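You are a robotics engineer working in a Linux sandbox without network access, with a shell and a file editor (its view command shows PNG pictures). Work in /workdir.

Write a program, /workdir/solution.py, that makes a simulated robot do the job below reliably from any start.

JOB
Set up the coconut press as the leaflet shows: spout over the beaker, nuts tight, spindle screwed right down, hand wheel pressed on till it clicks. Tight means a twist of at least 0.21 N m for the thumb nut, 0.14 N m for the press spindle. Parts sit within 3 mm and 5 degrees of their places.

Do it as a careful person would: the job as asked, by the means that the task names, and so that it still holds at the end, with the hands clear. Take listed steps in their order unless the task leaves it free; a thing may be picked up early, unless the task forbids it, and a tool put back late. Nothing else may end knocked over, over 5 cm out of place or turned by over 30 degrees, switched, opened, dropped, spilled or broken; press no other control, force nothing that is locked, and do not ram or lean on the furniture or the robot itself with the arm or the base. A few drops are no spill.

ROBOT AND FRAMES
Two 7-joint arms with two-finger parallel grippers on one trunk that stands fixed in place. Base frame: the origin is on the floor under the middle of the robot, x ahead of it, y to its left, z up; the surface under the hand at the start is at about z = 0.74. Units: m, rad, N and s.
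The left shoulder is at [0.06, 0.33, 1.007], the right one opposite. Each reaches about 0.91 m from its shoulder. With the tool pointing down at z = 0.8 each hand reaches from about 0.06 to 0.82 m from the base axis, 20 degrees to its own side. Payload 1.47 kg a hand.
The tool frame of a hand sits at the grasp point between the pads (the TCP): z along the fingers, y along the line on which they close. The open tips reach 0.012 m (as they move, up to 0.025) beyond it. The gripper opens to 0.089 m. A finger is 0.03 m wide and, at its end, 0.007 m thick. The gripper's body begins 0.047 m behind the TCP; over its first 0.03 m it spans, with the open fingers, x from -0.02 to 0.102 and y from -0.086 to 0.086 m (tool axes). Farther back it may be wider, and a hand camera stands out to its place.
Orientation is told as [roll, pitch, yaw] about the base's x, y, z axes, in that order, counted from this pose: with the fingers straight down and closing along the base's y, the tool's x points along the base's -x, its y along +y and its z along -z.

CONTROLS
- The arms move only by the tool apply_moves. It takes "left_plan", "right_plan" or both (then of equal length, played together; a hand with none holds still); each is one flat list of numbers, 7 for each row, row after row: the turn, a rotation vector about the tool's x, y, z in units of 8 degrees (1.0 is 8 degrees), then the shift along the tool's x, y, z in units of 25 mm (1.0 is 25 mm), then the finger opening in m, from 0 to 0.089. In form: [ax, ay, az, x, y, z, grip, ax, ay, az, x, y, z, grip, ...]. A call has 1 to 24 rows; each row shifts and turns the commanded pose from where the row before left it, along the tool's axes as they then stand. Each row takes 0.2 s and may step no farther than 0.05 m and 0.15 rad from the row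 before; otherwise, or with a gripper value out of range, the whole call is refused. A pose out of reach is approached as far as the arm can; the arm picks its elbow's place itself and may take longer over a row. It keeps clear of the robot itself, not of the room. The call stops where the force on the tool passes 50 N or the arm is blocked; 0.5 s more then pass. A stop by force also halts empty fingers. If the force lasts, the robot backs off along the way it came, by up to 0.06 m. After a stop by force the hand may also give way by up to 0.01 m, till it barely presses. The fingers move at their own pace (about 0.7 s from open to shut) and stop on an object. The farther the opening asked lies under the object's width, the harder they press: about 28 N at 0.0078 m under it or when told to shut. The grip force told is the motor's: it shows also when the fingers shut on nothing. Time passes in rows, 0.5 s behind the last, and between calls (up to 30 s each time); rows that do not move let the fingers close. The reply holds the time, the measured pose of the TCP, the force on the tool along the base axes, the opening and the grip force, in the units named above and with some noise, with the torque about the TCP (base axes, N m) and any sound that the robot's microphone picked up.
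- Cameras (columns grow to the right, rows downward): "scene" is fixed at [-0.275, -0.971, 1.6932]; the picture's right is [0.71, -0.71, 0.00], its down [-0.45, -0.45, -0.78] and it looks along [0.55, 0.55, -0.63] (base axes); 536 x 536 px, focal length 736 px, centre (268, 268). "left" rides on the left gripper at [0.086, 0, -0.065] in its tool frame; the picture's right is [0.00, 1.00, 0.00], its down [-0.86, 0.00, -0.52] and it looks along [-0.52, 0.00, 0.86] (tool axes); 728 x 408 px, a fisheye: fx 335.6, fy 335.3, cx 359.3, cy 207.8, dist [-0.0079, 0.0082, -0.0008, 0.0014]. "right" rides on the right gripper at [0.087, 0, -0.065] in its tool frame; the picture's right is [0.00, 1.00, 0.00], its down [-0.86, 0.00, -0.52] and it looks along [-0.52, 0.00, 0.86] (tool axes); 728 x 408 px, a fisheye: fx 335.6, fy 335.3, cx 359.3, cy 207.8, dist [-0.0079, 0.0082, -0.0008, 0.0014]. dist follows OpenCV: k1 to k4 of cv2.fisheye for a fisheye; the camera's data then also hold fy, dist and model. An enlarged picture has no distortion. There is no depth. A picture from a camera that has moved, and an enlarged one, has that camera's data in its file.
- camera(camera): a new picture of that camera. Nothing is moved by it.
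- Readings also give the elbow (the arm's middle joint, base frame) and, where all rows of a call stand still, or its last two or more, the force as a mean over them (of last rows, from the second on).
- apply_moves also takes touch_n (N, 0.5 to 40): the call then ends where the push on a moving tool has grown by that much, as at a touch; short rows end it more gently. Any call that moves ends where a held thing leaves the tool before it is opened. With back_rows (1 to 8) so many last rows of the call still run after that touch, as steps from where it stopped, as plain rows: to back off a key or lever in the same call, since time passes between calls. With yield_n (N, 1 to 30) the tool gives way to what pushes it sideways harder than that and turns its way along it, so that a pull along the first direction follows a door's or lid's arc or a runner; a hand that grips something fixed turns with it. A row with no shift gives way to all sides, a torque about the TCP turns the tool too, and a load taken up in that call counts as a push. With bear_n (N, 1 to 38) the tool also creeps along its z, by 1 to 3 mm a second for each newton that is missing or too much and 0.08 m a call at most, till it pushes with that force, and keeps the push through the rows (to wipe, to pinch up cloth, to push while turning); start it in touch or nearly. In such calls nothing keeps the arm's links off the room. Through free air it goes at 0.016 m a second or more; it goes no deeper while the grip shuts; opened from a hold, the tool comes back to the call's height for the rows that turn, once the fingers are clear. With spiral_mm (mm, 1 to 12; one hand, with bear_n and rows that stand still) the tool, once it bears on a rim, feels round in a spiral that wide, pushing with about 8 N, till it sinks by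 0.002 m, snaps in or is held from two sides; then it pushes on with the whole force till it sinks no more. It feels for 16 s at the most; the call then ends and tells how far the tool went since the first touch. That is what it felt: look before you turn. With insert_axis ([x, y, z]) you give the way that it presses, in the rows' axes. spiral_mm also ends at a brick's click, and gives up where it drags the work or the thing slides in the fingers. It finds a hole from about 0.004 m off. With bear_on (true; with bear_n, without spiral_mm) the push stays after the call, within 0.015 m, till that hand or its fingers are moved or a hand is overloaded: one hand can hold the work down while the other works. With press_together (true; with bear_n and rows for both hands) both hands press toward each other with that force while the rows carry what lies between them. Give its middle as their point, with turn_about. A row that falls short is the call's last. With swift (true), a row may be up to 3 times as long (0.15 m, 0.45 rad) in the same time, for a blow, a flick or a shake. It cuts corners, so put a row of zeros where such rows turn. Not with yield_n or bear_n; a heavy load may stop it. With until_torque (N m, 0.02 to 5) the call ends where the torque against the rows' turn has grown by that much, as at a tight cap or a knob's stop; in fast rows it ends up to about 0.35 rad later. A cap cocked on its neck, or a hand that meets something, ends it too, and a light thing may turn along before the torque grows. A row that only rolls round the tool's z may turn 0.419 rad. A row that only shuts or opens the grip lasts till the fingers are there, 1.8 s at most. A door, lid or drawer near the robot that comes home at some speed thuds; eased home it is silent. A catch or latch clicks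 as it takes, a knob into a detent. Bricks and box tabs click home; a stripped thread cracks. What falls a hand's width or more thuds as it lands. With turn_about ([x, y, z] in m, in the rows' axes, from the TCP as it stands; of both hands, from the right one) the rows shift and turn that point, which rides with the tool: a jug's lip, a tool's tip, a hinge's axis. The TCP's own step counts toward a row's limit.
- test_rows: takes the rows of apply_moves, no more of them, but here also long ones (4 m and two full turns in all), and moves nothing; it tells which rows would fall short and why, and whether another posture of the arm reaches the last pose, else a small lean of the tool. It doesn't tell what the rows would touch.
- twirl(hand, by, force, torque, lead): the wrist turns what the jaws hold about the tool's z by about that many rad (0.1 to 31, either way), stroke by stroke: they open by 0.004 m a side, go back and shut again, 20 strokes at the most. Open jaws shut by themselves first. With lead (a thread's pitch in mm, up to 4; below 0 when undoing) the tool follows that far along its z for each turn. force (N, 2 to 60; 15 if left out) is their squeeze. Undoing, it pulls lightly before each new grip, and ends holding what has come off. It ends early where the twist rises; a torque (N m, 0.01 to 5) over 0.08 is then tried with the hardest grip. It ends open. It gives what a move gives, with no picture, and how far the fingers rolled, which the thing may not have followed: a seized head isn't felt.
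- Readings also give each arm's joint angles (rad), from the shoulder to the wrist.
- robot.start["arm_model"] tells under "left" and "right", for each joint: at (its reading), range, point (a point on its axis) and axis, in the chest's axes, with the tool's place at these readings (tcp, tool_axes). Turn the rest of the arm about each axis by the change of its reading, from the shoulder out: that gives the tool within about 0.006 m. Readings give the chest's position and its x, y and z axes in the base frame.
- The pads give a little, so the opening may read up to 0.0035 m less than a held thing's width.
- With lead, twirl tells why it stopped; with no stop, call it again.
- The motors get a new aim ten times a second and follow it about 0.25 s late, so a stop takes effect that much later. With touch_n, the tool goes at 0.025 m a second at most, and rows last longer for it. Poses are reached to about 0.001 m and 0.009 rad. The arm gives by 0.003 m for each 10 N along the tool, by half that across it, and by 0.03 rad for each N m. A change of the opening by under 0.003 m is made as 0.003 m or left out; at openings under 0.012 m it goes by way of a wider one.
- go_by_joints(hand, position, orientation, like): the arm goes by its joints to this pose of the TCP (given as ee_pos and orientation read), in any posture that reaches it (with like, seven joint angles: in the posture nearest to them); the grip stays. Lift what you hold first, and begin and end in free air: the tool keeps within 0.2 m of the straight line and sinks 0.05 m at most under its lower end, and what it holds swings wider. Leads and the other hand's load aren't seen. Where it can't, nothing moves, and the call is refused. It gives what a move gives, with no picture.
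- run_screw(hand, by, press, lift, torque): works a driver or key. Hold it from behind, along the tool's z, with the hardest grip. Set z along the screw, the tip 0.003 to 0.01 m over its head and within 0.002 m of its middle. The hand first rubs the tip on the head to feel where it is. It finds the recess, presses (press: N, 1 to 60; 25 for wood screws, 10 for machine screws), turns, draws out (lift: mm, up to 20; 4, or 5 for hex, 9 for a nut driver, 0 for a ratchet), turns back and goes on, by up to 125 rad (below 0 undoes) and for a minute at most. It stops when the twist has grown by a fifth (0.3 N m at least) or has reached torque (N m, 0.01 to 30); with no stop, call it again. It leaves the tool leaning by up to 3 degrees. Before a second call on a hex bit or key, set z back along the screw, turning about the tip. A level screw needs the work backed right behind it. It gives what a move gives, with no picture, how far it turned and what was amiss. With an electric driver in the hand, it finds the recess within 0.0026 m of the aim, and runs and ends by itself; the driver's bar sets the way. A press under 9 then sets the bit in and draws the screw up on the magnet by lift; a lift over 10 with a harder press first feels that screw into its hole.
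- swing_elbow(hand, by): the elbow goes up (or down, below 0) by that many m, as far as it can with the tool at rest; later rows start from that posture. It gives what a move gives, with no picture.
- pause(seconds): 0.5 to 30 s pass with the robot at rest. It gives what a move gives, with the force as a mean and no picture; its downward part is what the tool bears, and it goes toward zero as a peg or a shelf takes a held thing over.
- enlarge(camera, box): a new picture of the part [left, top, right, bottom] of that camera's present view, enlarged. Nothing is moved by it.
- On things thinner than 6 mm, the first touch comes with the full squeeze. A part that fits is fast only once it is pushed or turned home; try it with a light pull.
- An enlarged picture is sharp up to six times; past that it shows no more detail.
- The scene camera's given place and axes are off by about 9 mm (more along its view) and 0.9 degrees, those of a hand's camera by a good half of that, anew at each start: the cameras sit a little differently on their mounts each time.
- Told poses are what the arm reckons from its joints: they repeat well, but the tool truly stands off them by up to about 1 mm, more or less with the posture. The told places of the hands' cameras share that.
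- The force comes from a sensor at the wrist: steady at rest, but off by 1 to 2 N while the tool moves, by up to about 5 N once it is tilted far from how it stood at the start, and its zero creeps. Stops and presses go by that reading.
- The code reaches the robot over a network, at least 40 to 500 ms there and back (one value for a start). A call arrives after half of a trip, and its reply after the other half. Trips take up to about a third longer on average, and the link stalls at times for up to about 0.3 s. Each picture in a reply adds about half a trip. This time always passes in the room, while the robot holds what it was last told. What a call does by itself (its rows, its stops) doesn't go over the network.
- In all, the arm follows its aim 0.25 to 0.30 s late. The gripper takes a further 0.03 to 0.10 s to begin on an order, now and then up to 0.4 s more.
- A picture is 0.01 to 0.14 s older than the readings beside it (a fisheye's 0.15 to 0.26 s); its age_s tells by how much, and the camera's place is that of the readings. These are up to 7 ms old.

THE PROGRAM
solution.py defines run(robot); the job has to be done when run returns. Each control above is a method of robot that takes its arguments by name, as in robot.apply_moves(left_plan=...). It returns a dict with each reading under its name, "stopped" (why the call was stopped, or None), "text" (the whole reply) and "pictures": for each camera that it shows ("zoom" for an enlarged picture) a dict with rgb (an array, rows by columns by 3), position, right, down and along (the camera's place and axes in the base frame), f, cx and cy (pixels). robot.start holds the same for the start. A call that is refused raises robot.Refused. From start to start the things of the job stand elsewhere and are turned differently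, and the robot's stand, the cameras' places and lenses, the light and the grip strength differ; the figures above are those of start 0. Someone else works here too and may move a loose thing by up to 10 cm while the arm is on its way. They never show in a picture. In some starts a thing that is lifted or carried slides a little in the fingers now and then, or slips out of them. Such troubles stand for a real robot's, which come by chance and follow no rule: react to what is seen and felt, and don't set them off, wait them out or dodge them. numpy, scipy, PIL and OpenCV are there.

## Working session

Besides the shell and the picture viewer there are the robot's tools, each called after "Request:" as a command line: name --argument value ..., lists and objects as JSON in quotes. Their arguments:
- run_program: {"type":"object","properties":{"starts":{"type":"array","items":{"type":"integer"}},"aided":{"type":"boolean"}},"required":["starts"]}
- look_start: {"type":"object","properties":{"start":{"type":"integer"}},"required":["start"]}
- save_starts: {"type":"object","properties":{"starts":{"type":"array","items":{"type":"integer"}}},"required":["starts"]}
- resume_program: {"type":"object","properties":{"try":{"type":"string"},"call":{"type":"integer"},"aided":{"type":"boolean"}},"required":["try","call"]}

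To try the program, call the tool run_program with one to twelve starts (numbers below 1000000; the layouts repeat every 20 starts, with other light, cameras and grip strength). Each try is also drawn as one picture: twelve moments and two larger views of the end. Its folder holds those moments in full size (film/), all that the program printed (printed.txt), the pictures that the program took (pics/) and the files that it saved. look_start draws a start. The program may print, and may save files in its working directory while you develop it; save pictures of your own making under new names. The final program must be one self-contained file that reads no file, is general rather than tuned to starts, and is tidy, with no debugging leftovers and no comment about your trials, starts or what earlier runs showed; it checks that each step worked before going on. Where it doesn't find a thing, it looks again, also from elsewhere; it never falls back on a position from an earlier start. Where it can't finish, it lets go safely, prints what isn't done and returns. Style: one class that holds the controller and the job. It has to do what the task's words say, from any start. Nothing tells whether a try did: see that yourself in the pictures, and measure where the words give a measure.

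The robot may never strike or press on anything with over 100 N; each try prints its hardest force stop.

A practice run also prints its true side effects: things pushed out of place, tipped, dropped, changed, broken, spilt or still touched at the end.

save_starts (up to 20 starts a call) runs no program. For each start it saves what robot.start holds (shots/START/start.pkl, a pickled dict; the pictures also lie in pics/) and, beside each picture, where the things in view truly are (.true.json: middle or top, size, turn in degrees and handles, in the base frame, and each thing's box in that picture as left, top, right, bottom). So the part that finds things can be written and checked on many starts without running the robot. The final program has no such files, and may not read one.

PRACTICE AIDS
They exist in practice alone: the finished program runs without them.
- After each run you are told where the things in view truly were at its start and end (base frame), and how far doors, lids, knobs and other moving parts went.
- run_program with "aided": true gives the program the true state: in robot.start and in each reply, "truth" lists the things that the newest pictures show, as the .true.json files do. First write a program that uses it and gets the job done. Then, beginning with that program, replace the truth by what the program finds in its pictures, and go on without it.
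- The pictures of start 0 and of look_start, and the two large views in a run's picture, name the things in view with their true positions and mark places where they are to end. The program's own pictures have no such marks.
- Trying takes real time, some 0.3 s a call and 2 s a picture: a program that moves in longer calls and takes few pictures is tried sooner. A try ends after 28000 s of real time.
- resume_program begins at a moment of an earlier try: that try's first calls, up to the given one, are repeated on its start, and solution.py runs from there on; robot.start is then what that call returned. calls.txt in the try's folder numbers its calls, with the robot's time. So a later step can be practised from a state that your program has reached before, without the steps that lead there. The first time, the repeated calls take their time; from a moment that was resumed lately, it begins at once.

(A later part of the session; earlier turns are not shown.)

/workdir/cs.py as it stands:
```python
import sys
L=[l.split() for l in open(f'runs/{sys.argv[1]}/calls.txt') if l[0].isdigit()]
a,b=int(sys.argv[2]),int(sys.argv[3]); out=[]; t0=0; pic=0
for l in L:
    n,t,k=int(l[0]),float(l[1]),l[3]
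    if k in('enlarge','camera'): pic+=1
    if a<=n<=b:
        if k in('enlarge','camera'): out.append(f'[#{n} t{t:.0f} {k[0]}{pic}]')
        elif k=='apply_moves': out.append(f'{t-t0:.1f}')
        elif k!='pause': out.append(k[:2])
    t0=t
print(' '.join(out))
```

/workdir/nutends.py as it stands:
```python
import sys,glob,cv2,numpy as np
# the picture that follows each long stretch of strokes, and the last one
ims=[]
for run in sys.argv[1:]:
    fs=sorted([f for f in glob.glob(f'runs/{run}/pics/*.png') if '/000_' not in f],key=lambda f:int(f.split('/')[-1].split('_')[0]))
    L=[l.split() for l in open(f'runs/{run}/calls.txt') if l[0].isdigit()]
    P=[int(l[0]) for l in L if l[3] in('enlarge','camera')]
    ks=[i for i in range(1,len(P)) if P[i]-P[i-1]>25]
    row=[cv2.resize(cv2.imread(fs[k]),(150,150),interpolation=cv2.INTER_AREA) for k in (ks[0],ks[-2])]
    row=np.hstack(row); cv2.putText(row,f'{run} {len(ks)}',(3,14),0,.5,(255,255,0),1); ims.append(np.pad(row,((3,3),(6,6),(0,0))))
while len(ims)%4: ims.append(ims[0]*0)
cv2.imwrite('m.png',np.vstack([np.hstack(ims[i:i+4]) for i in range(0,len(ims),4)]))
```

```bash
cd /workdir && sed -n 1530,1920p solution.py
```

```text
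        arm, part, seated = self.arms[hand], PARTS[name], self.in_press(name, pose)
        solids = self.solids(name, "basket" if name == "cake" and seated else None)
        gap = grasp.release if seated else grasp.opening
        load, best = placed(shape_of(name)[:3], inverse(grasp.pose)), (np.inf, None)
        for spin in part.spins + ([] if seated else TIPPED.get(name, [])):
            tool = pose @ spin @ grasp.pose
            if tilt_of(tool) < 180 - MOST_LEAN:
                continue
            empty = [tool, tool @ shift(z=-0.035), *column(arm, backed_off(arm, tool))]
            laden = column(arm, raised(tool, part.free) if seated else lifted(tool))
            failures = sum(np.linalg.norm(tool - other) < 0.5 for other in self.shunned)
            worst = 3 * failures + 45 * lean(spin)
            for stops, held in ((empty, []), (laden[::2], load)):
                for stop in stops:
                    if worst < best[0]:
                        worst = max(worst, strain(arm, stop, gap, solids, held))
            if worst < best[0]:
                best = worst, spin
        return best

    def best_move(self, name, source, goal, known, more_grasps=()):
        """The easiest way for one hand to bring a part from one pose to another, if any."""
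        def end(pose, hand, grasp):
            key = pose.tobytes(), hand, id(grasp)
            if key not in known:
                known[key] = self.best_spin(name, pose, hand, grasp)
            return known[key]

        best = SimpleNamespace(cost=np.inf)
        for grasp, hand in itertools.product([*PARTS[name].grasps, *more_grasps], HANDS):
            cost = grasp.cost + 0.1 * (hand != self.hand)
            for pose in (goal, source) if self.in_press(name, goal) else (source, goal):
                cost += end(pose, hand, grasp)[0] if cost < best.cost else 0
            if cost < best.cost:
                best = SimpleNamespace(cost=cost, hand=hand, grasp=grasp, goal=goal,
                                       take=end(source, hand, grasp)[1],
                                       give=end(goal, hand, grasp)[1])
        return best

    def free_places(self, name, near, tilt=0):
        """Poses in which a part could rest on a bare part of the table, the handiest first."""
        shape, solids = shape_of(name), self.solids(name)
        tilt = LYING if name == "spindle" else tilt
        spots = np.array([(x, y, TABLE_Z + 5 * MM) for x, y in GRID[:, ::3, ::3].reshape(2, -1).T
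                          if self.is_on_table(x, y)])
        merits = (np.minimum(distance_to(solids, spots), 0.11) - 0.2 * np.abs(spots[:, 0] - 0.47)
                  - 0.1 * np.linalg.norm(spots[:, :2] - near[:2, 3], axis=1))
        for _ in range(10):
            spot = spots[merits.argmax()]
            merits[np.linalg.norm(spots - spot, axis=1) < 0.06] = -np.inf
            for place in ways_to_rest(kind(name), standing(*spot[:2]), tilt, 45):
                if clearance(placed(shape, place), solids) > 0.01:
                    yield place

    def plan_righting(self, name):
        """A move that puts a fallen part down upright, or nearer to it, or with more room."""
        source, known, ways = self.poses[name], {}, FALLEN_GRASPS.get(kind(name), [])
        resting = RESTING_TILTS[kind(name)]
        tilts = 0, 55 if name in ("bar", "plate") else 30, *resting[1:]
        for tilt, hover in itertools.product(tilts, (0, 4 * MM)):
            if tilt < tilt_of(source) + (20 if tilt in resting else -20):
                moves = (self.best_move(name, source, raised(place, hover), known, ways)
                         for place in self.free_places(name, source, tilt))
                moves = list(itertools.islice((move for move in moves if move.cost < np.inf), 3))
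                if moves:
                    return min(moves, key=lambda move: move.cost)
        raise Trouble(f"the {name} has fallen so that no hand can right it")

    def plan(self, name):
        """The next move of a part: to its seat, or to a place from which that is much easier."""
        source, seat, known = self.poses[name], self.seat(name), {}
        if name != "spindle" and tilt_of(source) > 25:
            return self.plan_righting(name)
        best = self.best_move(name, source, seat, known)
        least = best.cost - RELAY_COST
        for index, place in enumerate(self.free_places(name, source) if least > 1 else []):
            if index >= 16 and np.isfinite(least):
                break
            onward = self.best_move(name, place, seat, known)
            if onward.cost < least:
                move = self.best_move(name, source, place, known)
                if move.cost + onward.cost < least:
                    best, least = move, move.cost + onward.cost
        if np.isinf(least):
            raise Trouble(f"the {name} lies where no hand can take it")
        return best

    # ------------------------------------------------------------- picking and placing

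    def reach_for(self, name, aim):
        """Brings the open fingers around a part, correcting the aim by sight on the way."""
        self.travel(backed_off(self.arm, aim()))
        view = self.look_at(name)
        score = self.measure(name, view, 10 * MM)
        if kind(name) == "nut" and not self.in_press(name, self.poses[name]):
            self.check_way_up(name, view, score)
        touched = not self.move(aim() @ shift(z=-0.05), aim(), step=5 * MM, touch_n=TOUCH)
        if not self.has_reached(aim(), (2 if touched else 3.5) * MM):
            self.shunned.append(aim())
            raise Trouble(f"the fingers didn't get around the {name}")
        if touched:
            self.go(raised(self.arm.aim, MM))
        self.measure(name, self.look_at(name), least=score / 2)

    def pick(self, name, move):
        def aim():
            return self.poses[name] @ move.take @ grasp.pose

        grasp, seated = move.grasp, self.in_press(name, self.poses[name])
        self.use(move.hand)
        self.set_grip(grasp.release if seated else grasp.opening)
        self.reach_for(name, aim)
        offset = (inverse(self.tool) @ aim())[:3, 3] * [1, 0, 1]
        self.set_grip(grasp.squeeze)
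        taken = self.arm.aim
        self.load = SimpleNamespace(name=name, grasp=grasp, source=self.poses.pop(name),
                                    taken=taken, hold=shift(*offset) @ inverse(grasp.pose))
        lift = raised(taken, PARTS[name].free if seated else 5 * MM)
        caught = self.is_holding() or name == "cake"  # The soft cake reads true only once lifted.
        if not (caught and self.move(lift, step=5 * MM, touch_n=3 * TOUCH) and self.is_holding()):
            self.release()
            raise Trouble(f"the {name} doesn't come up with the fingers")
        if not seated:
            self.go(lifted(taken), step=0.015)

    def sink(self, goal):
        """Lowers the load as long as it gives; returns how far above the goal it came to rest."""
        while True:
            before = self.tool[2, 3]
            free = self.move(raised(goal, -1.5 * MM), step=3 * MM, touch_n=TOUCH)
            if not self.is_holding():
                raise Trouble(f"the {self.load.name} slipped out")
            height = self.tool[2, 3] - goal[2, 3]
            if free or height < SEATED or before - self.tool[2, 3] < 1.5 * MM:
                return height
            goal = at_height(self.tool, goal[2, 3])

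    def insert(self, name, move):
        """Brings the load down into its seat, feeling around where it comes to rest too high."""
        def aim():
            return seat @ move.give @ inverse(self.load.hold)

        part, seat = PARTS[name], self.seat(name)
        self.travel(raised(aim(), part.free + 0.012))
        for span in (5 * MM, 2 * MM):
            seat = self.sight_seat(name, span)
            self.go(raised(aim(), part.free), step=5 * MM)
        if name == "cake":
            return self.lower_cake(aim())
        height = self.sink(raised(aim(), 2 * MM * (name == "plate")))
        for offset in SEARCH:
            if height < SEATED:
                return None
            self.go(raised(self.arm.aim, 3 * MM))
            self.measure_hold(self.look(self.carried(self.tool)))
            goal = shift(offset.real, offset.imag) @ aim()
            self.go(at_height(goal, self.arm.aim[2, 3]))
            height = self.sink(goal)
        self.go(raised(aim(), part.free))
        raise Trouble(f"the {name} doesn't go into its place")

    def lower_cake(self, goal):
        """Lowers the cake as deep into the basket as the fingers can open there."""
        deepest = self.poses["basket"][2, 3] + 51 * MM + tip_reach(self.load.grasp.width)
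        goal = at_height(goal, max(goal[2, 3], deepest))
        self.move(goal, step=4 * MM, touch_n=TOUCH)
        if self.tool[2, 3] - goal[2, 3] > 6 * MM:
            raise Trouble("the cake doesn't go into the basket")

    def release(self):
        """Opens the fingers and draws them back; in the basket they first come off its wall."""
        load, self.load = self.load, None
        self.poses[load.name] = self.tool @ load.hold
        self.set_grip(load.grasp.release)
        if load.name == "cake":
            self.set_grip(load.grasp.width if self.in_press("cake", self.poses["cake"]) else OPEN)
        self.withdraw()

    def withdraw(self):
        self.go(self.arm.aim @ shift(z=-0.03), backed_off(self.arm, self.arm.aim), step=8 * MM,
                within=np.inf)

    def lay_down(self, place):
        """Puts the load on a bare place on the table."""
        goal = place @ inverse(self.load.hold)
        self.travel(lifted(goal))
        self.move(raised(goal, 5 * MM), raised(goal, -MM), step=4 * MM, touch_n=TOUCH)
        self.release()

    def free_hand(self):
        """After a trouble: puts down what the hand still holds and gets clear."""
        if self.load and self.is_gripping():
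            name, grasp, source = self.load.name, self.load.grasp, self.load.source
            self.shunned.append(self.load.taken)
            up = column(self.arm, self.arm.aim, self.arm.aim[2, 3] + PARTS[name].free)
            if not self.move(*up, step=5 * MM, touch_n=3 * TOUCH):
                return self.release()
            back = [] if self.in_press(name, source) else [source]
            for place in itertools.chain(back, self.free_places(name, self.tool)):
                cost, spin = self.best_spin(name, place, self.hand, grasp)
                if np.isfinite(cost):
                    return self.lay_down(place @ spin)
            raise Trouble(f"there is no room to put the {name} down")
        if self.load:
            return self.release()
        if self.is_gripping():
            self.set_grip(min(OPEN, self.reading("finger_gap") + 0.012))
        self.withdraw()

    def hover_over(self, name):
        """Brings the finger tips just over a part's top; returns the pose in which they touch."""
        pose, tips = self.poses[name], ON_TOP[name]
        strains = {hand: self.best_spin(name, pose, hand, tips) for hand in HANDS}
        self.use(min(HANDS, key=lambda hand: strains[hand][0] + (hand != self.hand)))
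        if np.isinf(strains[self.hand][0]):
            raise Trouble(f"no hand gets at the {name}")
        top = pose @ strains[self.hand][1] @ tips.pose
        self.set_grip(tips.opening)
        self.travel(backed_off(self.arm, top))
        self.move(raised(top, 0.02), raised(top, 3 * MM), step=4 * MM, touch_n=TOUCH)
        return top

    def press_home(self):
        """Pushes on the middle of the wheel, harder each time, till it clicks."""
        self.hover_over("wheel")
        self.move(raised(self.arm.aim, -0.012), step=2 * MM, touch_n=TOUCH)
        for force in (14, 22, 30, 36, 40):
            if self.move(raised(self.arm.aim, -0.036), step=1.6 * MM, touch_n=force):
                self.move(raised(self.arm.aim, 0.036), step=4 * MM)
            if "snap" in self.heard or "click" in self.heard:
                return self.withdraw()
        raise Trouble("the wheel doesn't click")

    def centre_cake(self):
        """Slides the cake to the middle of the basket with the finger tips lightly on its top."""
        top = self.hover_over("cake")
        unloaded, felt = self.reading("force")[2], 0
        while felt < 2 and self.tool[2, 3] > top[2, 3] - 8 * MM:
            self.go(raised(self.arm.aim, -0.4 * MM))
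            felt += self.reading("force")[2] > unloaded + 2
        offset = (self.seat("cake") - self.poses["cake"])[:2, 3]
        self.go(shift(*offset) @ self.arm.aim, step=0.5 * MM)
        self.withdraw()

    def place(self, name):
        """Brings a part into its seat, by way of the table if it has to be taken anew."""
        for _ in range(MOVES):
            if apart(self.poses[name], self.seat(name)) < 0.025 and self.is_seated(name):
                return
            if name in self.unsure:
                self.find_again(name)
            self.unsure.add(name)
            if name == "cake" and self.in_press(name, self.poses[name]):
                self.centre_cake()
                continue
            move = self.plan(name)
            self.pick(name, move)
            if self.in_press(name, move.goal):
                self.insert(name, move)
                self.release()
            else:
                self.lay_down(move.goal @ move.give)
        raise Trouble(f"the {name} doesn't stay in its place")

    # ----------------------------------------------------------------------- screwing

    def plan_strokes(self, name):
        """The hand, grasp, first yaw and length of the longest free stroke around a thread."""
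        thread, centre = PARTS[name].thread, shift(*self.poses[name][:2, 3], self.seat(name)[2, 3])
        solids, best = self.solids(name), SimpleNamespace(merit=0)
        for grasp, hand in itertools.product(thread.grasps, HANDS):
            arm = self.arms[hand]
            yaws = bearing(arm, centre[:3, 3]) + np.arange(135, -136, -15) * DEG
            strains = [max(strain(arm, raised(centre, z) @ turn(z=yaw) @ grasp.pose,
                                  grasp.release, solids) for z in (0.02, -thread.travel))
                       for yaw in yaws]
            for first, last in itertools.combinations(range(len(yaws)), 2):
                cost = max(strains[first:last + 1]) + 3 * grasp.cost + 0.3 * (hand != self.hand)
                if (last - first) / (3 + cost) > best.merit:
                    best = SimpleNamespace(merit=(last - first) / (3 + cost), hand=hand,
                                           grasp=grasp, yaw=yaws[first],
                                           angle=yaws[first] - yaws[last])
        if not best.merit:
            raise Trouble(f"no hand can turn the {name}")
        return best

    def twist(self, grasp, angle, pitch=0.0, **options):
        """Turns the hand clockwise about the gripped part's axis, following a thread's pitch."""
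        row = 0.14 if lean(grasp.pose) > DEG else 0.3 if pitch else 0.4
        axis = self.arm.aim @ inverse(grasp.pose)
        angles = np.linspace(0, angle, int(np.ceil(abs(angle) / row)) + 2)[1:]
        return self.follow([axis @ standing(0, 0, -pitch * by / (2 * np.pi), -by) @ grasp.pose
                            for by in angles], **options)

    def torque_about(self, name):
        lever = (self.tool - self.poses[name])[:3, 3]
        return (self.reading("moment") + np.cross(lever, self.reading("force")))[2]

    def tighten(self, name, strokes, unloaded):
        """Turns on in small steps and tells whether the twist got well over the one asked."""
        thread, torques = PARTS[name].thread, [0, 0]
        for _ in range(min(14, int(strokes.angle / 0.08))):
            self.twist(strokes.grasp, 0.08, thread.pitch / 2)
            torques.append(self.torque_about(name) - unloaded)
            if np.mean(torques[-3:]) > 1.35 * thread.torque:
                break
        return sorted(torques)[-2] > 1.15 * thread.torque

    def screw(self, name):
        """Turns a part down its thread, stroke by stroke, till it is tight."""
        def first_grip():
            x, y, z = *self.poses[name][:2, 3], top - min(sunk, thread.travel)
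            return standing(x, y, z, strokes.yaw) @ grasp.pose

        thread, strokes = PARTS[name].thread, self.plan_strokes(name)
        grasp, top, stiff = strokes.grasp, self.seat(name)[2, 3], False
        sunk, advance = top - self.poses[name][2, 3], thread.pitch * strokes.angle / (2 * np.pi)
        self.use(strokes.hand)
        self.set_grip(grasp.opening)
        self.reach_for(name, first_grip)
        while sunk < 1.5 * thread.travel + 4 * advance:
            self.go(first_grip())
            unloaded, start = self.torque_about(name), self.arm.aim
            self.set_grip(grasp.squeeze)
            if stiff and self.tighten(name, strokes, unloaded):
                self.set_grip(grasp.opening)
                self.withdraw()
                if (self.is_seated(name, thread.travel)
                        and self.poses[name][2, 3] < top - thread.travel + SEATED):
                    return
                raise Trouble(f"the {name} is tight but not down")
            stiff = not stiff and not self.twist(grasp, strokes.angle, thread.pitch,
                                                 until_torque=0.6 * thread.torque)
            sunk += advance
            self.set_grip(grasp.release)
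            rolls = [split_pose(self.arm, pose)[5] for pose in (self.arm.aim, start)]
            self.twist(grasp, rolls[0] - rolls[1])
        raise Trouble(f"the {name} doesn't get tight")

    # ------------------------------------------------------------------------ the job

    def get_ready(self):
        for self.hand in reversed(HANDS):
            self.follow([at_height(self.tool, z) for z in np.linspace(self.tool[2, 3], REST_Z, 6)])
            self.straighten()
        for x, demand in SURVEYS:
            try:
                return self.take_stock(x, demand)
            except (Trouble, self.robot.Refused) as trouble:
                print(f"Trouble with the survey: {trouble}.")
        raise DeadEnd("not all things were found")

    def fit(self, name):
        """Puts a part in its place and makes it fast, starting anew when something goes wrong."""
        self.shunned, self.heard = [], ""
        for attempt in range(ATTEMPTS):
            try:
                if attempt:
                    self.free_hand()
                    self.rest()
                    self.look_around(name)
                self.place(name)
                if name in ("pan", "basket"):
                    self.note_offset(name)
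                if PARTS[name].thread:
                    self.screw(name)
                if name == "wheel":
                    self.press_home()
                return self.fitted.append(name)
            except (Trouble, self.robot.Refused) as trouble:
                print(f"Trouble with the {name}: {trouble}.")
        raise DeadEnd(f"the {name} could not be fitted")

    def set_up(self):
        try:
            self.get_ready()
            for name in PARTS:
                self.fit(name)
            print("The press is set up.")
        except (Trouble, DeadEnd, self.robot.Refused) as reason:
            missing = ", ".join(name for name in PARTS if name not in self.fitted)
            print(f"Stopped: {reason}. Not done: {missing}.")
        try:
            self.free_hand()
            self.rest()
        except (Trouble, self.robot.Refused) as trouble:
            print(f"The {self.hand} hand could not be brought clear: {trouble}.")


def run(robot):
    CoconutPress(robot).set_up()
```

Request:
run_program --starts '[280,281,282,283,284,285,286,287,288,289,290,291]'

```text
start 280: the program ran to its end; ended at 1121 s after 609 calls; force stops 0; side effects: none; picture: runs/057_start280/film.png
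truly, at the start (base frame, m): coconut press base middle [0.378, -0.11, 0.838], turned -42.0 degrees; milk beaker middle [0.292, 0.132, 0.76], turned -101.0 degrees; spout pan middle [0.455, 0.108, 0.753], turned -96.0 degrees; press basket middle [0.547, 0.294, 0.771], turned 39.0 degrees; grated coconut cake middle [0.375, 0.289, 0.768], turned -73.0 degrees; pressing plate middle [0.295, -0.317, 0.759], turned 149.0 degrees; cross bar middle [0.575, -0.464, 0.75], turned 68.0 degrees; thumb nut middle [0.313, -0.442, 0.748], turned 169.0 degrees; thumb nut middle [0.407, -0.4, 0.748], turned 8.0 degrees; press spindle middle [0.421, -0.33, 0.756], turned -33.0 degrees; hand wheel middle [0.457, -0.57, 0.756], turned 25.0 degrees; spindle holder middle [0.431, -0.303, 0.755], turned -100.0 degrees; coconut dish middle [0.375, 0.289, 0.745], turned -73.0 degrees; leaflet middle [0.727, -0.06, 0.873], turned -86.0 degrees
truly, at the end (base frame, m): coconut press base middle [0.378, -0.11, 0.838], turned -42.0 degrees; milk beaker middle [0.337, -0.156, 0.775], turned -113.0 degrees; spout pan middle [0.39, -0.098, 0.819], turned -42.0 degrees; press basket middle [0.401, -0.087, 0.841], turned 58.0 degrees; grated coconut cake middle [0.4, -0.087, 0.834], turned -148.0 degrees; pressing plate middle [0.4, -0.086, 0.877], turned 151.0 degrees; cross bar middle [0.399, -0.086, 0.912], turned -42.0 degrees; thumb nut middle [0.339, -0.032, 0.926], turned -127.0 degrees; thumb nut middle [0.46, -0.142, 0.926], turned 41.0 degrees; press spindle middle [0.399, -0.086, 0.933], turned 111.0 degrees; hand wheel middle [0.399, -0.086, 0.973], turned 88.0 degrees; spindle holder middle [0.431, -0.303, 0.755], turned -100.0 degrees; coconut dish middle [0.376, 0.29, 0.745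], turned -73.0 degrees
The press is set up.

start 281: the program ran to its end; ended at 1147 s after 562 calls; force stops 0; side effects: none; picture: runs/057_start281/film.png
truly, at the start (base frame, m): coconut press base middle [0.497, 0.034, 0.838], turned -84.0 degrees; milk beaker middle [0.295, 0.129, 0.76], turned 32.0 degrees; spout pan middle [0.477, 0.237, 0.753], turned -70.0 degrees; press basket middle [0.525, 0.417, 0.771], turned -145.0 degrees; grated coconut cake middle [0.326, 0.392, 0.768], turned -93.0 degrees; pressing plate middle [0.302, -0.145, 0.759], turned 150.0 degrees; cross bar middle [0.548, -0.291, 0.75], turned 60.0 degrees; thumb nut middle [0.332, -0.252, 0.748], turned -173.0 degrees; thumb nut middle [0.307, -0.437, 0.748], turned 38.0 degrees; press spindle middle [0.33, -0.021, 0.752], turned -116.0 degrees; hand wheel middle [0.394, -0.33, 0.756], turned -144.0 degrees; spindle holder middle [0.425, -0.21, 0.755], turned -90.0 degrees; leaflet middle [0.736, -0.035, 0.873], turned -91.0 degrees; coconut dish middle [0.326, 0.392, 0.745], turned -93.0 degrees
truly, at the end (base frame, m): coconut press base middle [0.497, 0.034, 0.838], turned -84.0 degrees; milk beaker middle [0.435, 0.027, 0.775], turned -19.0 degrees; spout pan middle [0.514, 0.035, 0.819], turned -84.0 degrees; press basket middle [0.529, 0.037, 0.841], turned -155.0 degrees; pressing plate middle [0.529, 0.037, 0.877], turned 171.0 degrees; cross bar middle [0.527, 0.038, 0.912], turned 96.0 degrees; thumb nut middle [0.519, 0.118, 0.926], turned 120.0 degrees; thumb nut middle [0.536, -0.045, 0.926], turned 136.0 degrees; press spindle middle [0.527, 0.038, 0.933], turned -138.0 degrees; hand wheel middle [0.527, 0.038, 0.973], turned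 -109.0 degrees; coconut dish middle [0.326, 0.393, 0.745], turned -93.0 degrees
The press is set up.

start 282: the program ran to its end; ended at 1380 s after 618 calls; force stops 0; side effects: none; picture: runs/057_start282/film.png
truly, at the start (base frame, m): coconut press base middle [0.401, 0.006, 0.838], turned 104.0 degrees; milk beaker middle [0.331, 0.232, 0.76], turned -166.0 degrees; spout pan middle [0.505, 0.271, 0.753], turned -18.0 degrees; press basket middle [0.485, 0.445, 0.771], turned -172.0 degrees; grated coconut cake middle [0.339, 0.358, 0.768], turned -83.0 degrees; pressing plate middle [0.34, -0.312, 0.759], turned -170.0 degrees; cross bar middle [0.567, -0.134, 0.75], turned 93.0 degrees; thumb nut middle [0.248, -0.192, 0.748], turned -66.0 degrees; thumb nut middle [0.303, -0.446, 0.748], turned 24.0 degrees; press spindle middle [0.482, -0.205, 0.752], turned -76.0 degrees; hand wheel middle [0.454, -0.4, 0.756], turned -32.0 degrees; spindle holder middle [0.425, -0.21, 0.755], turned -90.0 degrees; leaflet middle [0.728, 0.021, 0.873], turned -83.0 degrees; coconut dish middle [0.339, 0.358, 0.745], turned -83.0 degrees
truly, at the end (base frame, m): coconut press base middle [0.401, 0.006, 0.838], turned 104.0 degrees; milk beaker middle [0.462, 0.021, 0.775], turned 146.0 degrees; spout pan middle [0.386, 0.002, 0.819], turned 104.0 degrees; press basket middle [0.372, -0.001, 0.841], turned 173.0 degrees; pressing plate middle [0.372, -0.001, 0.877], turned -110.0 degrees; cross bar middle [0.371, -0.001, 0.912], turned 104.0 degrees; thumb nut middle [0.351, 0.078, 0.926], turned -35.0 degrees; thumb nut middle [0.39, -0.081, 0.926], turned 86.0 degrees; press spindle middle [0.371, -0.001, 0.933], turned 49.0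 degrees; hand wheel middle [0.371, -0.001, 0.973], turned 27.0 degrees; coconut dish middle [0.339, 0.357, 0.745], turned -83.0 degrees
The press is set up.

start 283: the program ran to its end; ended at 1172 s after 557 calls; force stops 0; side effects: none; picture: runs/057_start283/film.png
truly, at the start (base frame, m): coconut press base middle [0.598, -0.03, 0.838], turned -180.0 degrees; milk beaker middle [0.378, 0.148, 0.76], turned 92.0 degrees; spout pan middle [0.568, 0.196, 0.753], turned 98.0 degrees; press basket middle [0.672, 0.443, 0.771], turned 109.0 degrees; grated coconut cake middle [0.525, 0.357, 0.768], turned -80.0 degrees; pressing plate middle [0.417, 0.015, 0.759], turned -124.0 degrees; cross bar middle [0.75, -0.375, 0.75], turned -147.0 degrees; thumb nut middle [0.463, -0.363, 0.748], turned 110.0 degrees; thumb nut middle [0.524, -0.458, 0.748], turned -48.0 degrees; press spindle middle [0.572, -0.182, 0.752], turned 16.0 degrees; hand wheel middle [0.368, -0.182, 0.756], turned -41.0 degrees; coconut dish middle [0.525, 0.357, 0.745], turned -80.0 degrees; spindle holder middle [0.525, -0.26, 0.755], turned -90.0 degrees
truly, at the end (base frame, m): coconut press base middle [0.598, -0.03, 0.838], turned -180.0 degrees; milk beaker middle [0.598, 0.033, 0.775], turned 122.0 degrees; spout pan middle [0.599, -0.047, 0.819], turned -179.0 degrees; press basket middle [0.598, -0.061, 0.841], turned 109.0 degrees; grated coconut cake middle [0.598, -0.061, 0.834], turned -121.0 degrees; pressing plate middle [0.598, -0.062, 0.877], turned -136.0 degrees; cross bar middle [0.598, -0.061, 0.912], turned -180.0 degrees; thumb nut middle [0.68, -0.061, 0.926], turned -98.0 degrees; thumb nut middle [0.516, -0.062, 0.926], turned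 -18.0 degrees; press spindle middle [0.598, -0.061, 0.933], turned 79.0 degrees; hand wheel middle [0.598, -0.061, 0.973], turned -41.0 degrees; coconut dish middle [0.525, 0.357, 0.745], turned -80.0 degrees; spindle holder middle [0.525, -0.26, 0.755], turned -90.0 degrees
The press is set up.

start 284: the program ran to its end; ended at 1090 s after 593 calls; force stops 0; side effects: none; picture: runs/057_start284/film.png
truly, at the start (base frame, m): coconut press base middle [0.509, -0.066, 0.838], turned 79.0 degrees; milk beaker middle [0.369, 0.141, 0.76], turned -9.0 degrees; spout pan middle [0.558, 0.164, 0.753], turned -110.0 degrees; press basket middle [0.551, 0.345, 0.771], turned 91.0 degrees; grated coconut cake middle [0.367, 0.275, 0.768], turned -100.0 degrees; pressing plate middle [0.335, 0.023, 0.759], turned 7.0 degrees; cross bar middle [0.745, -0.332, 0.75], turned 19.0 degrees; thumb nut middle [0.409, -0.293, 0.748], turned -152.0 degrees; thumb nut middle [0.334, -0.459, 0.748], turned -55.0 degrees; press spindle middle [0.569, -0.345, 0.752], turned -15.0 degrees; hand wheel middle [0.463, -0.476, 0.756], turned 26.0 degrees; spindle holder middle [0.475, -0.26, 0.755], turned -90.0 degrees; coconut dish middle [0.367, 0.275, 0.745], turned -100.0 degrees; leaflet middle [0.787, 0.028, 0.873], turned -87.0 degrees
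truly, at the end (base frame, m): coconut press base middle [0.509, -0.066, 0.838], turned 79.0 degrees; milk beaker middle [0.57, -0.078, 0.775], turned -80.0 degrees; spout pan middle [0.492, -0.064, 0.819], turned 79.0 degrees; press basket middle [0.478, -0.061, 0.841], turned 65.0 degrees; pressing plate middle [0.478, -0.06, 0.877], turned -5.0 degrees; cross bar middle [0.479, -0.06, 0.912], turned 79.0 degrees; thumb nut middle [0.463, -0.141, 0.926], turned -145.0 degrees; thumb nut middle [0.493, 0.02, 0.926], turned -46.0 degrees; press spindle middle [0.479, -0.06, 0.933], turned -76.0 degrees; hand wheel middle [0.479, -0.06, 0.973], turned 76.0 degrees; coconut dish middle [0.367, 0.276, 0.745], turned -100.0 degrees; spindle holder middle [0.475, -0.26, 0.755], turned -90.0 degrees
The press is set up.

start 285: the program ran to its end; ended at 1352 s after 844 calls; force stops 0; side effects: none; picture: runs/057_start285/film.png
truly, at the start (base frame, m): coconut press base middle [0.55, 0.128, 0.838], turned 56.0 degrees; milk beaker middle [0.364, 0.026, 0.76], turned -134.0 degrees; spout pan middle [0.649, 0.346, 0.753], turned -88.0 degrees; press basket middle [0.677, 0.534, 0.771], turned 118.0 degrees; grated coconut cake middle [0.41, 0.448, 0.768], turned -63.0 degrees; pressing plate middle [0.392, -0.083, 0.759], turned -169.0 degrees; cross bar middle [0.729, -0.223, 0.75], turned -169.0 degrees; thumb nut middle [0.357, -0.186, 0.748], turned 175.0 degrees; thumb nut middle [0.435, -0.336, 0.748], turned -158.0 degrees; press spindle middle [0.595, -0.095, 0.752], turned 100.0 degrees; hand wheel middle [0.555, -0.309, 0.756], turned 38.0 degrees; coconut dish middle [0.41, 0.448, 0.745], turned -63.0 degrees; spindle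 holder middle [0.525, -0.11, 0.755], turned -90.0 degrees; leaflet middle [0.84, 0.219, 0.873], turned -90.0 degrees
truly, at the end (base frame, m): coconut press base middle [0.55, 0.128, 0.838], turned 56.0 degrees; milk beaker middle [0.602, 0.093, 0.775], turned -120.0 degrees; spout pan middle [0.536, 0.138, 0.819], turned 56.0 degrees; press basket middle [0.525, 0.146, 0.841], turned -171.0 degrees; pressing plate middle [0.525, 0.146, 0.877], turned -112.0 degrees; cross bar middle [0.524, 0.146, 0.912], turned -123.0 degrees; thumb nut middle [0.57, 0.214, 0.926], turned -157.0 degrees; thumb nut middle [0.479, 0.077, 0.926], turned 174.0 degrees; press spindle middle [0.524, 0.146, 0.933], turned -62.0 degrees; hand wheel middle [0.524, 0.146, 0.973], turned -56.0 degrees; coconut dish middle [0.41, 0.449, 0.745], turned -63.0 degrees
The press is set up.

start 286: the program ran to its end; ended at 1385 s after 719 calls; force stops 0; side effects: none; picture: runs/057_start286/film.png
truly, at the start (base frame, m): coconut press base middle [0.542, -0.057, 0.838], turned -98.0 degrees; milk beaker middle [0.487, 0.14, 0.76], turned 157.0 degrees; spout pan middle [0.636, 0.142, 0.753], turned 103.0 degrees; press basket middle [0.602, 0.29, 0.771], turned 62.0 degrees; grated coconut cake middle [0.449, 0.288, 0.768], turned -102.0 degrees; pressing plate middle [0.367, -0.134, 0.759], turned -166.0 degrees; cross bar middle [0.664, -0.331, 0.75], turned -86.0 degrees; thumb nut middle [0.436, -0.329, 0.748], turned 152.0 degrees; thumb nut middle [0.403, -0.425, 0.748], turned 113.0 degrees; press spindle middle [0.497, -0.179, 0.752], turned 176.0 degrees; hand wheel middle [0.568, -0.364, 0.756], turned 91.0 degrees; spindle holder middle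 [0.525, -0.26, 0.755], turned -90.0 degrees; coconut dish middle [0.449, 0.288, 0.745], turned -102.0 degrees
truly, at the end (base frame, m): coconut press base middle [0.542, -0.057, 0.838], turned -98.0 degrees; milk beaker middle [0.48, -0.048, 0.775], turned 179.0 degrees; spout pan middle [0.558, -0.059, 0.819], turned -98.0 degrees; press basket middle [0.573, -0.061, 0.841], turned -78.0 degrees; grated coconut cake middle [0.573, -0.061, 0.834], turned -156.0 degrees; pressing plate middle [0.572, -0.061, 0.877], turned -172.0 degrees; cross bar middle [0.572, -0.062, 0.912], turned 82.0 degrees; thumb nut middle [0.584, 0.02, 0.926], turned 58.0 degrees; thumb nut middle [0.561, -0.142, 0.926], turned 137.0 degrees; press spindle middle [0.572, -0.062, 0.933], turned -36.0 degrees; hand wheel middle [0.572, -0.062, 0.973], turned 114.0 degrees; coconut dish middle [0.449, 0.289, 0.745], turned -102.0 degrees; spindle holder middle [0.525, -0.26, 0.755], turned -90.0 degrees
Trouble with the basket: the basket is not where it was.
Trouble with the plate: stopped in row 4 (left hand): the held thing left the tool; the commanded pose is now the measured one.
The press is set up.

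start 287: the program ran to its end; ended at 1798 s after 915 calls; force stops 0; side effects: none; picture: runs/057_start287/film.png
truly, at the start (base frame, m): coconut press base middle [0.493, 0.111, 0.838], turned 3.0 degrees; milk beaker middle [0.339, 0.258, 0.76], turned 111.0 degrees; spout pan middle [0.484, 0.31, 0.753], turned -70.0 degrees; press basket middle [0.502, 0.535, 0.771], turned -83.0 degrees; grated coconut cake middle [0.303, 0.426, 0.768], turned -86.0 degrees; pressing plate middle [0.284, 0.163, 0.759], turned -4.0 degrees; cross bar middle [0.54, -0.251, 0.75], turned 98.0 degrees; thumb nut middle [0.304, -0.244, 0.748], turned -87.0 degrees; thumb nut middle [0.333, -0.295, 0.748], turned 88.0 degrees; press spindle middle [0.319, -0.096, 0.752], turned -31.0 degrees; hand wheel middle [0.441, -0.27, 0.756], turned 127.0 degrees; spindle holder middle [0.425, -0.16, 0.755], turned -90.0 degrees; leaflet middle [0.74, 0.179, 0.873], turned -89.0 degrees; coconut dish middle [0.303, 0.426, 0.745], turned -86.0 degrees
truly, at the end (base frame, m): coconut press base middle [0.493, 0.111, 0.838], turned 3.0 degrees; milk beaker middle [0.497, 0.049, 0.775], turned 56.0 degrees; spout pan middle [0.493, 0.128, 0.819], turned 3.0 degrees; press basket middle [0.492, 0.142, 0.841], turned -170.0 degrees; pressing plate middle [0.493, 0.143, 0.877], turned 3.0 degrees; cross bar middle [0.491, 0.143, 0.912], turned 3.0 degrees; thumb nut middle [0.573, 0.147, 0.926], turned 174.0 degrees; thumb nut middle [0.409, 0.138, 0.926], turned 47.0 degrees; press spindle middle [0.491, 0.143, 0.933], turned -66.0 degrees; hand wheel middle [0.491, 0.143, 0.973], turned 72.0 degrees; coconut dish middle [0.303, 0.426, 0.745], turned -86.0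 degrees
Trouble with the beaker: the beaker is not where it was.
Trouble with the plate: stopped in row 4 (left hand): the held thing left the tool; the commanded pose is now the measured one.
Trouble with the plate: stopped in row 4 (left hand): the held thing left the tool; the commanded pose is now the measured one.
Trouble with the bar: stopped in row 4 (right hand): the held thing left the tool; the commanded pose is now the measured one.
Trouble with the wheel: stopped in row 13 (right hand): the held thing left the tool; the commanded pose is now the measured one.
The press is set up.

start 288: the program ran to its end; ended at 1256 s after 618 calls; force stops 0; side effects: none; picture: runs/057_start288/film.png
truly, at the start (base frame, m): coconut press base middle [0.481, -0.046, 0.838], turned -88.0 degrees; milk beaker middle [0.348, 0.127, 0.76], turned 135.0 degrees; spout pan middle [0.558, 0.181, 0.753], turned -89.0 degrees; press basket middle [0.546, 0.384, 0.771], turned -147.0 degrees; grated coconut cake middle [0.355, 0.322, 0.768], turned -97.0 degrees; pressing plate middle [0.324, -0.251, 0.759], turned -117.0 degrees; cross bar middle [0.564, -0.285, 0.75], turned -97.0 degrees; thumb nut middle [0.341, -0.431, 0.748], turned 44.0 degrees; thumb nut middle [0.292, -0.509, 0.748], turned -68.0 degrees; press spindle middle [0.419, -0.32, 0.752], turned -113.0 degrees; hand wheel middle [0.452, -0.461, 0.756], turned 175.0 degrees; spindle holder middle [0.475, -0.26, 0.755], turned -90.0 degrees; coconut dish middle [0.355, 0.322, 0.745], turned -97.0 degrees
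truly, at the end (base frame, m): coconut press base middle [0.481, -0.046, 0.838], turned -88.0 degrees; milk beaker middle [0.419, -0.048, 0.775], turned 78.0 degrees; spout pan middle [0.498, -0.046, 0.819], turned -88.0 degrees; press basket middle [0.512, -0.045, 0.841], turned -160.0 degrees; grated coconut cake middle [0.512, -0.046, 0.834], turned -144.0 degrees; pressing plate middle [0.512, -0.045, 0.877], turned -86.0 degrees; cross bar middle [0.513, -0.045, 0.912], turned -88.0 degrees; thumb nut middle [0.515, -0.127, 0.926], turned 61.0 degrees; thumb nut middle [0.509, 0.037, 0.926], turned -62.0 degrees; press spindle middle [0.513, -0.045, 0.933], turned 141.0 degrees; hand wheel middle [0.513, -0.045, 0.973], turned -137.0 degrees; coconut dish middle [0.355, 0.322, 0.745], turned -97.0 degrees; spindle holder middle [0.475, -0.26, 0.755], turned -90.0 degrees
Trouble with the pan: the pan is not where it was.
The press is set up.

start 289: the program ran to its end; ended at 1247 s after 625 calls; force stops 0; side effects: none; picture: runs/057_start289/film.png
truly, at the start (base frame, m): coconut press base middle [0.406, 0.087, 0.838], turned 87.0 degrees; milk beaker middle [0.366, 0.258, 0.76], turned -14.0 degrees; spout pan middle [0.584, 0.323, 0.753], turned -98.0 degrees; press basket middle [0.757, 0.391, 0.771], turned 138.0 degrees; grated coconut cake middle [0.435, 0.491, 0.768], turned -63.0 degrees; pressing plate middle [0.597, 0.084, 0.759], turned 141.0 degrees; cross bar middle [0.582, -0.282, 0.75], turned -81.0 degrees; thumb nut middle [0.465, -0.176, 0.748], turned -109.0 degrees; thumb nut middle [0.369, -0.253, 0.748], turned 151.0 degrees; press spindle middle [0.386, -0.095, 0.752], turned 107.0 degrees;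 hand wheel middle [0.474, -0.312, 0.756], turned -149.0 degrees; spindle holder middle [0.525, -0.11, 0.755], turned -90.0 degrees
truly, at the end (base frame, m): coconut press base middle [0.406, 0.087, 0.838], turned 87.0 degrees; milk beaker middle [0.469, 0.084, 0.775], turned -61.0 degrees; spout pan middle [0.389, 0.087, 0.819], turned 87.0 degrees; press basket middle [0.374, 0.088, 0.841], turned 76.0 degrees; grated coconut cake middle [0.375, 0.088, 0.834], turned -142.0 degrees; pressing plate middle [0.374, 0.089, 0.877], turned 122.0 degrees; cross bar middle [0.374, 0.089, 0.912], turned 87.0 degrees; thumb nut middle [0.379, 0.17, 0.926], turned -82.0 degrees; thumb nut middle [0.37, 0.007, 0.926], turned 166.0 degrees; press spindle middle [0.374, 0.089, 0.933], turned -45.0 degrees; hand wheel middle [0.374, 0.089, 0.973], turned -92.0 degrees; coconut dish middle [0.435, 0.491, 0.745], turned -63.0 degrees
Trouble with the basket: the basket is not where it was.
The press is set up.

start 290: the program ran to its end; ended at 1340 s after 604 calls; force stops 0; side effects: none; picture: runs/057_start290/film.png
truly, at the start (base frame, m): coconut press base middle [0.545, 0.026, 0.838], turned -13.0 degrees; milk beaker middle [0.555, 0.194, 0.76], turned 169.0 degrees; spout pan middle [0.595, 0.333, 0.753], turned -169.0 degrees; press basket middle [0.439, 0.537, 0.771], turned -113.0 degrees; grated coconut cake middle [0.418, 0.387, 0.768], turned -99.0 degrees; pressing plate middle [0.333, 0.09, 0.759], turned -69.0 degrees; cross bar middle [0.634, -0.359, 0.75], turned -5.0 degrees; thumb nut middle [0.371, -0.304, 0.748], turned 57.0 degrees; thumb nut middle [0.458, -0.272, 0.748], turned 125.0 degrees; press spindle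 middle [0.381, -0.145, 0.752], turned 125.0 degrees; hand wheel middle [0.643, -0.271, 0.756], turned 84.0 degrees; spindle holder middle [0.525, -0.16, 0.755], turned -90.0 degrees; coconut dish middle [0.418, 0.387, 0.745], turned -99.0 degrees; leaflet middle [0.8, 0.135, 0.873], turned -88.0 degrees
truly, at the end (base frame, m): coconut press base middle [0.545, 0.026, 0.838], turned -13.0 degrees; milk beaker middle [0.531, -0.035, 0.775], turned 6.0 degrees; spout pan middle [0.549, 0.042, 0.819], turned -13.0 degrees; press basket middle [0.552, 0.056, 0.841], turned 131.0 degrees; grated coconut cake middle [0.553, 0.056, 0.834], turned -171.0 degrees; pressing plate middle [0.552, 0.056, 0.877], turned -97.0 degrees; cross bar middle [0.552, 0.056, 0.912], turned -13.0 degrees; thumb nut middle [0.632, 0.038, 0.926], turned -59.0 degrees; thumb nut middle [0.472, 0.075, 0.926], turned 142.0 degrees; press spindle middle [0.552, 0.056, 0.933], turned -70.0 degrees; hand wheel middle [0.552, 0.056, 0.973], turned 116.0 degrees; coconut dish middle [0.418, 0.388, 0.745], turned -99.0 degrees
The press is set up.

start 291: the program ran to its end; ended at 1071 s after 547 calls; force stops 0; side effects: none; picture: runs/057_start291/film.png
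truly, at the start (base frame, m): coconut press base middle [0.546, -0.001, 0.838], turned -95.0 degrees; milk beaker middle [0.393, 0.074, 0.76], turned -172.0 degrees; spout pan middle [0.616, 0.211, 0.753], turned -59.0 degrees; press basket middle [0.639, 0.361, 0.771], turned -86.0 degrees; grated coconut cake middle [0.406, 0.387, 0.768], turned -110.0 degrees; pressing plate middle [0.656, -0.248, 0.759], turned -109.0 degrees; cross bar middle [0.577, -0.146, 0.75], turned 177.0 degrees; thumb nut middle [0.386, -0.2, 0.748], turned -4.0 degrees; thumb nut middle [0.377, -0.354, 0.748], turned 174.0 degrees; press spindle middle [0.432, -0.301, 0.752], turned 109.0 degrees; hand wheel middle [0.53, -0.332, 0.756], turned 133.0 degrees; spindle holder middle [0.525, -0.21, 0.755], turned -90.0 degrees; coconut dish middle [0.406, 0.387, 0.745], turned -110.0 degrees
truly, at the end (base frame, m): coconut press base middle [0.546, -0.001, 0.838], turned -95.0 degrees; milk beaker middle [0.483, 0.004, 0.775], turned 139.0 degrees; spout pan middle [0.563, -0.003, 0.819], turned -95.0 degrees; press basket middle [0.578, -0.004, 0.841], turned 134.0 degrees; pressing plate middle [0.577, -0.004, 0.877], turned -85.0 degrees; cross bar middle [0.577, -0.004, 0.912], turned 85.0 degrees; thumb nut middle [0.584, 0.078, 0.926], turned 24.0 degrees; thumb nut middle [0.57, -0.085, 0.926], turned -116.0 degrees; press spindle middle [0.577, -0.004, 0.933], turned 149.0 degrees; hand wheel middle [0.577, -0.004, 0.973], turned 158.0 degrees; coconut dish middle [0.406, 0.387, 0.745], turned -110.0 degrees
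The press is set up.
```

```bash
cd /workdir && python3 nutends.py $(cd runs; ls -d 057_start*) && cat > chk57.py <<'EOF'
import numpy as np
D={280:(378,-110,-42,337,-156,390,-98,-42,401,-87,400,-86,399,-86,-42,339,-32,460,-142),
281:(497,34,-84,435,27,514,35,-84,529,37,529,37,527,38,96,519,118,536,-45),
282:(401,6,104,462,21,386,2,104,372,-1,372,-1,371,-1,104,351,78,390,-81),
283:(598,-30,-180,598,33,599,-47,-179,598,-61,598,-62,598,-61,-180,680,-61,516,-62),
284:(509,-66,79,570,-78,492,-64,79,478,-61,478,-60,479,-60,79,463,-141,493,20),
285:(550,128,56,602,93,536,138,56,525,146,525,146,524,146,-123,570,214,479,77),
286:(542,-57,-98,480,-48,558,-59,-98,573,-61,572,-61,572,-62,82,584,20,561,-142),
287:(493,111,3,497,49,493,128,3,492,142,493,143,491,143,3,573,147,409,138),
288:(481,-46,-88,419,-48,498,-46,-88,512,-45,512,-45,513,-45,-88,515,-127,509,37),
289:(406,87,87,469,84,389,87,87,374,88,374,89,374,89,87,379,170,370,7),
290:(545,26,-13,531,-35,549,42,-13,552,56,552,56,552,56,-13,632,38,472,75),
291:(546,-1,-95,483,4,563,-3,-95,578,-4,577,-4,577,-4,85,584,78,570,-85)}
for k,v in D.items():
    c=lambda i:v[i]+1j*v[i+1]
    u=1j*np.exp(1j*np.radians(v[2])); ax=(c(15)+c(17))/2
    o=[c(3)-(ax-93.5*u),c(5)-(ax-14.5*u),c(8)-ax,c(10)-ax,c(12)-ax]
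    print(k,np.round(np.abs(o),1),'pan yaw',v[7]-v[2],'bar yaw',(v[14]-v[2]+90)%180-90)
EOF
python3 chk57.py; cmp solution.py runs/057_start287/solution.py && cmp solution.py final_v3.py && echo same; cat pm.py; python3 cs.py 057_start287 880 915
```

```text
280 [0.5 0.3 1.5 1.1 1.1] pan yaw 0 bar yaw 0
281 [0.6 0.9 1.6 1.6 1.6] pan yaw 0 bar yaw 0
282 [0.8 1.4 1.6 1.6 0.7] pan yaw 0 bar yaw 0
283 [1.  1.  0.5 0.5 0.5] pan yaw 1 bar yaw 0
284 [0.4 0.8 0.5 0.5 1.1] pan yaw 0 bar yaw 0
285 [0.2 0.8 0.7 0.7 0.7] pan yaw 0 bar yaw 1
286 [0.1 0.1 0.5 0.5 1.1] pan yaw 0 bar yaw 0
287 [1.1 1.2 1.1 2.1 0.5] pan yaw 0 bar yaw 0
288 [0.5 0.7 0.  0.  1. ] pan yaw 0 bar yaw 0
289 [1.2 0.7 0.7 0.7 0.7] pan yaw 0 bar yaw 0
290 [0.4 0.5 0.5 0.5 0.5] pan yaw 0 bar yaw 0
291 [1.1 0.9 1.1 0.5 0.5] pan yaw 0 bar yaw 0
same
import sys,glob,cv2,numpy as np
fs=sorted([f for f in glob.glob(f'runs/{sys.argv[1]}/pics/*.png') if '/000_' not in f],key=lambda f:int(f.split('/')[-1].split('_')[0]))
ims=[]
for k in map(int,sys.argv[2:]):
    im=cv2.imread(fs[k-1]); s=330/max(im.shape[:2]); im=cv2.resize(im,None,fx=s,fy=s,interpolation=cv2.INTER_AREA)
    im=np.pad(im,((0,330-im.shape[0]),(0,330-im.shape[1]),(0,0))); cv2.putText(im,str(k),(5,22),0,.7,(0,255,255),2); ims.append(im)
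while len(ims)%4: ims.append(ims[0]*0)
cv2.imwrite('m.png',np.vstack([np.hstack(ims[i:i+4]) for i in range(0,len(ims),4)]))
5.3 2.9 [#883 t1737 e144] 4.5 [#886 t1743 e145] 2.1 1.2 1.3 6.9 0.9 1.1 [#894 t1758 e146] 2.0 [#897 t1761 e147] 1.6 2.4 1.3 2.8 [#903 t1770 e148] 2.3 1.1 1.0 4.9 1.2 2.4 3.3 2.8 1.6 1.1 5.6 go
```

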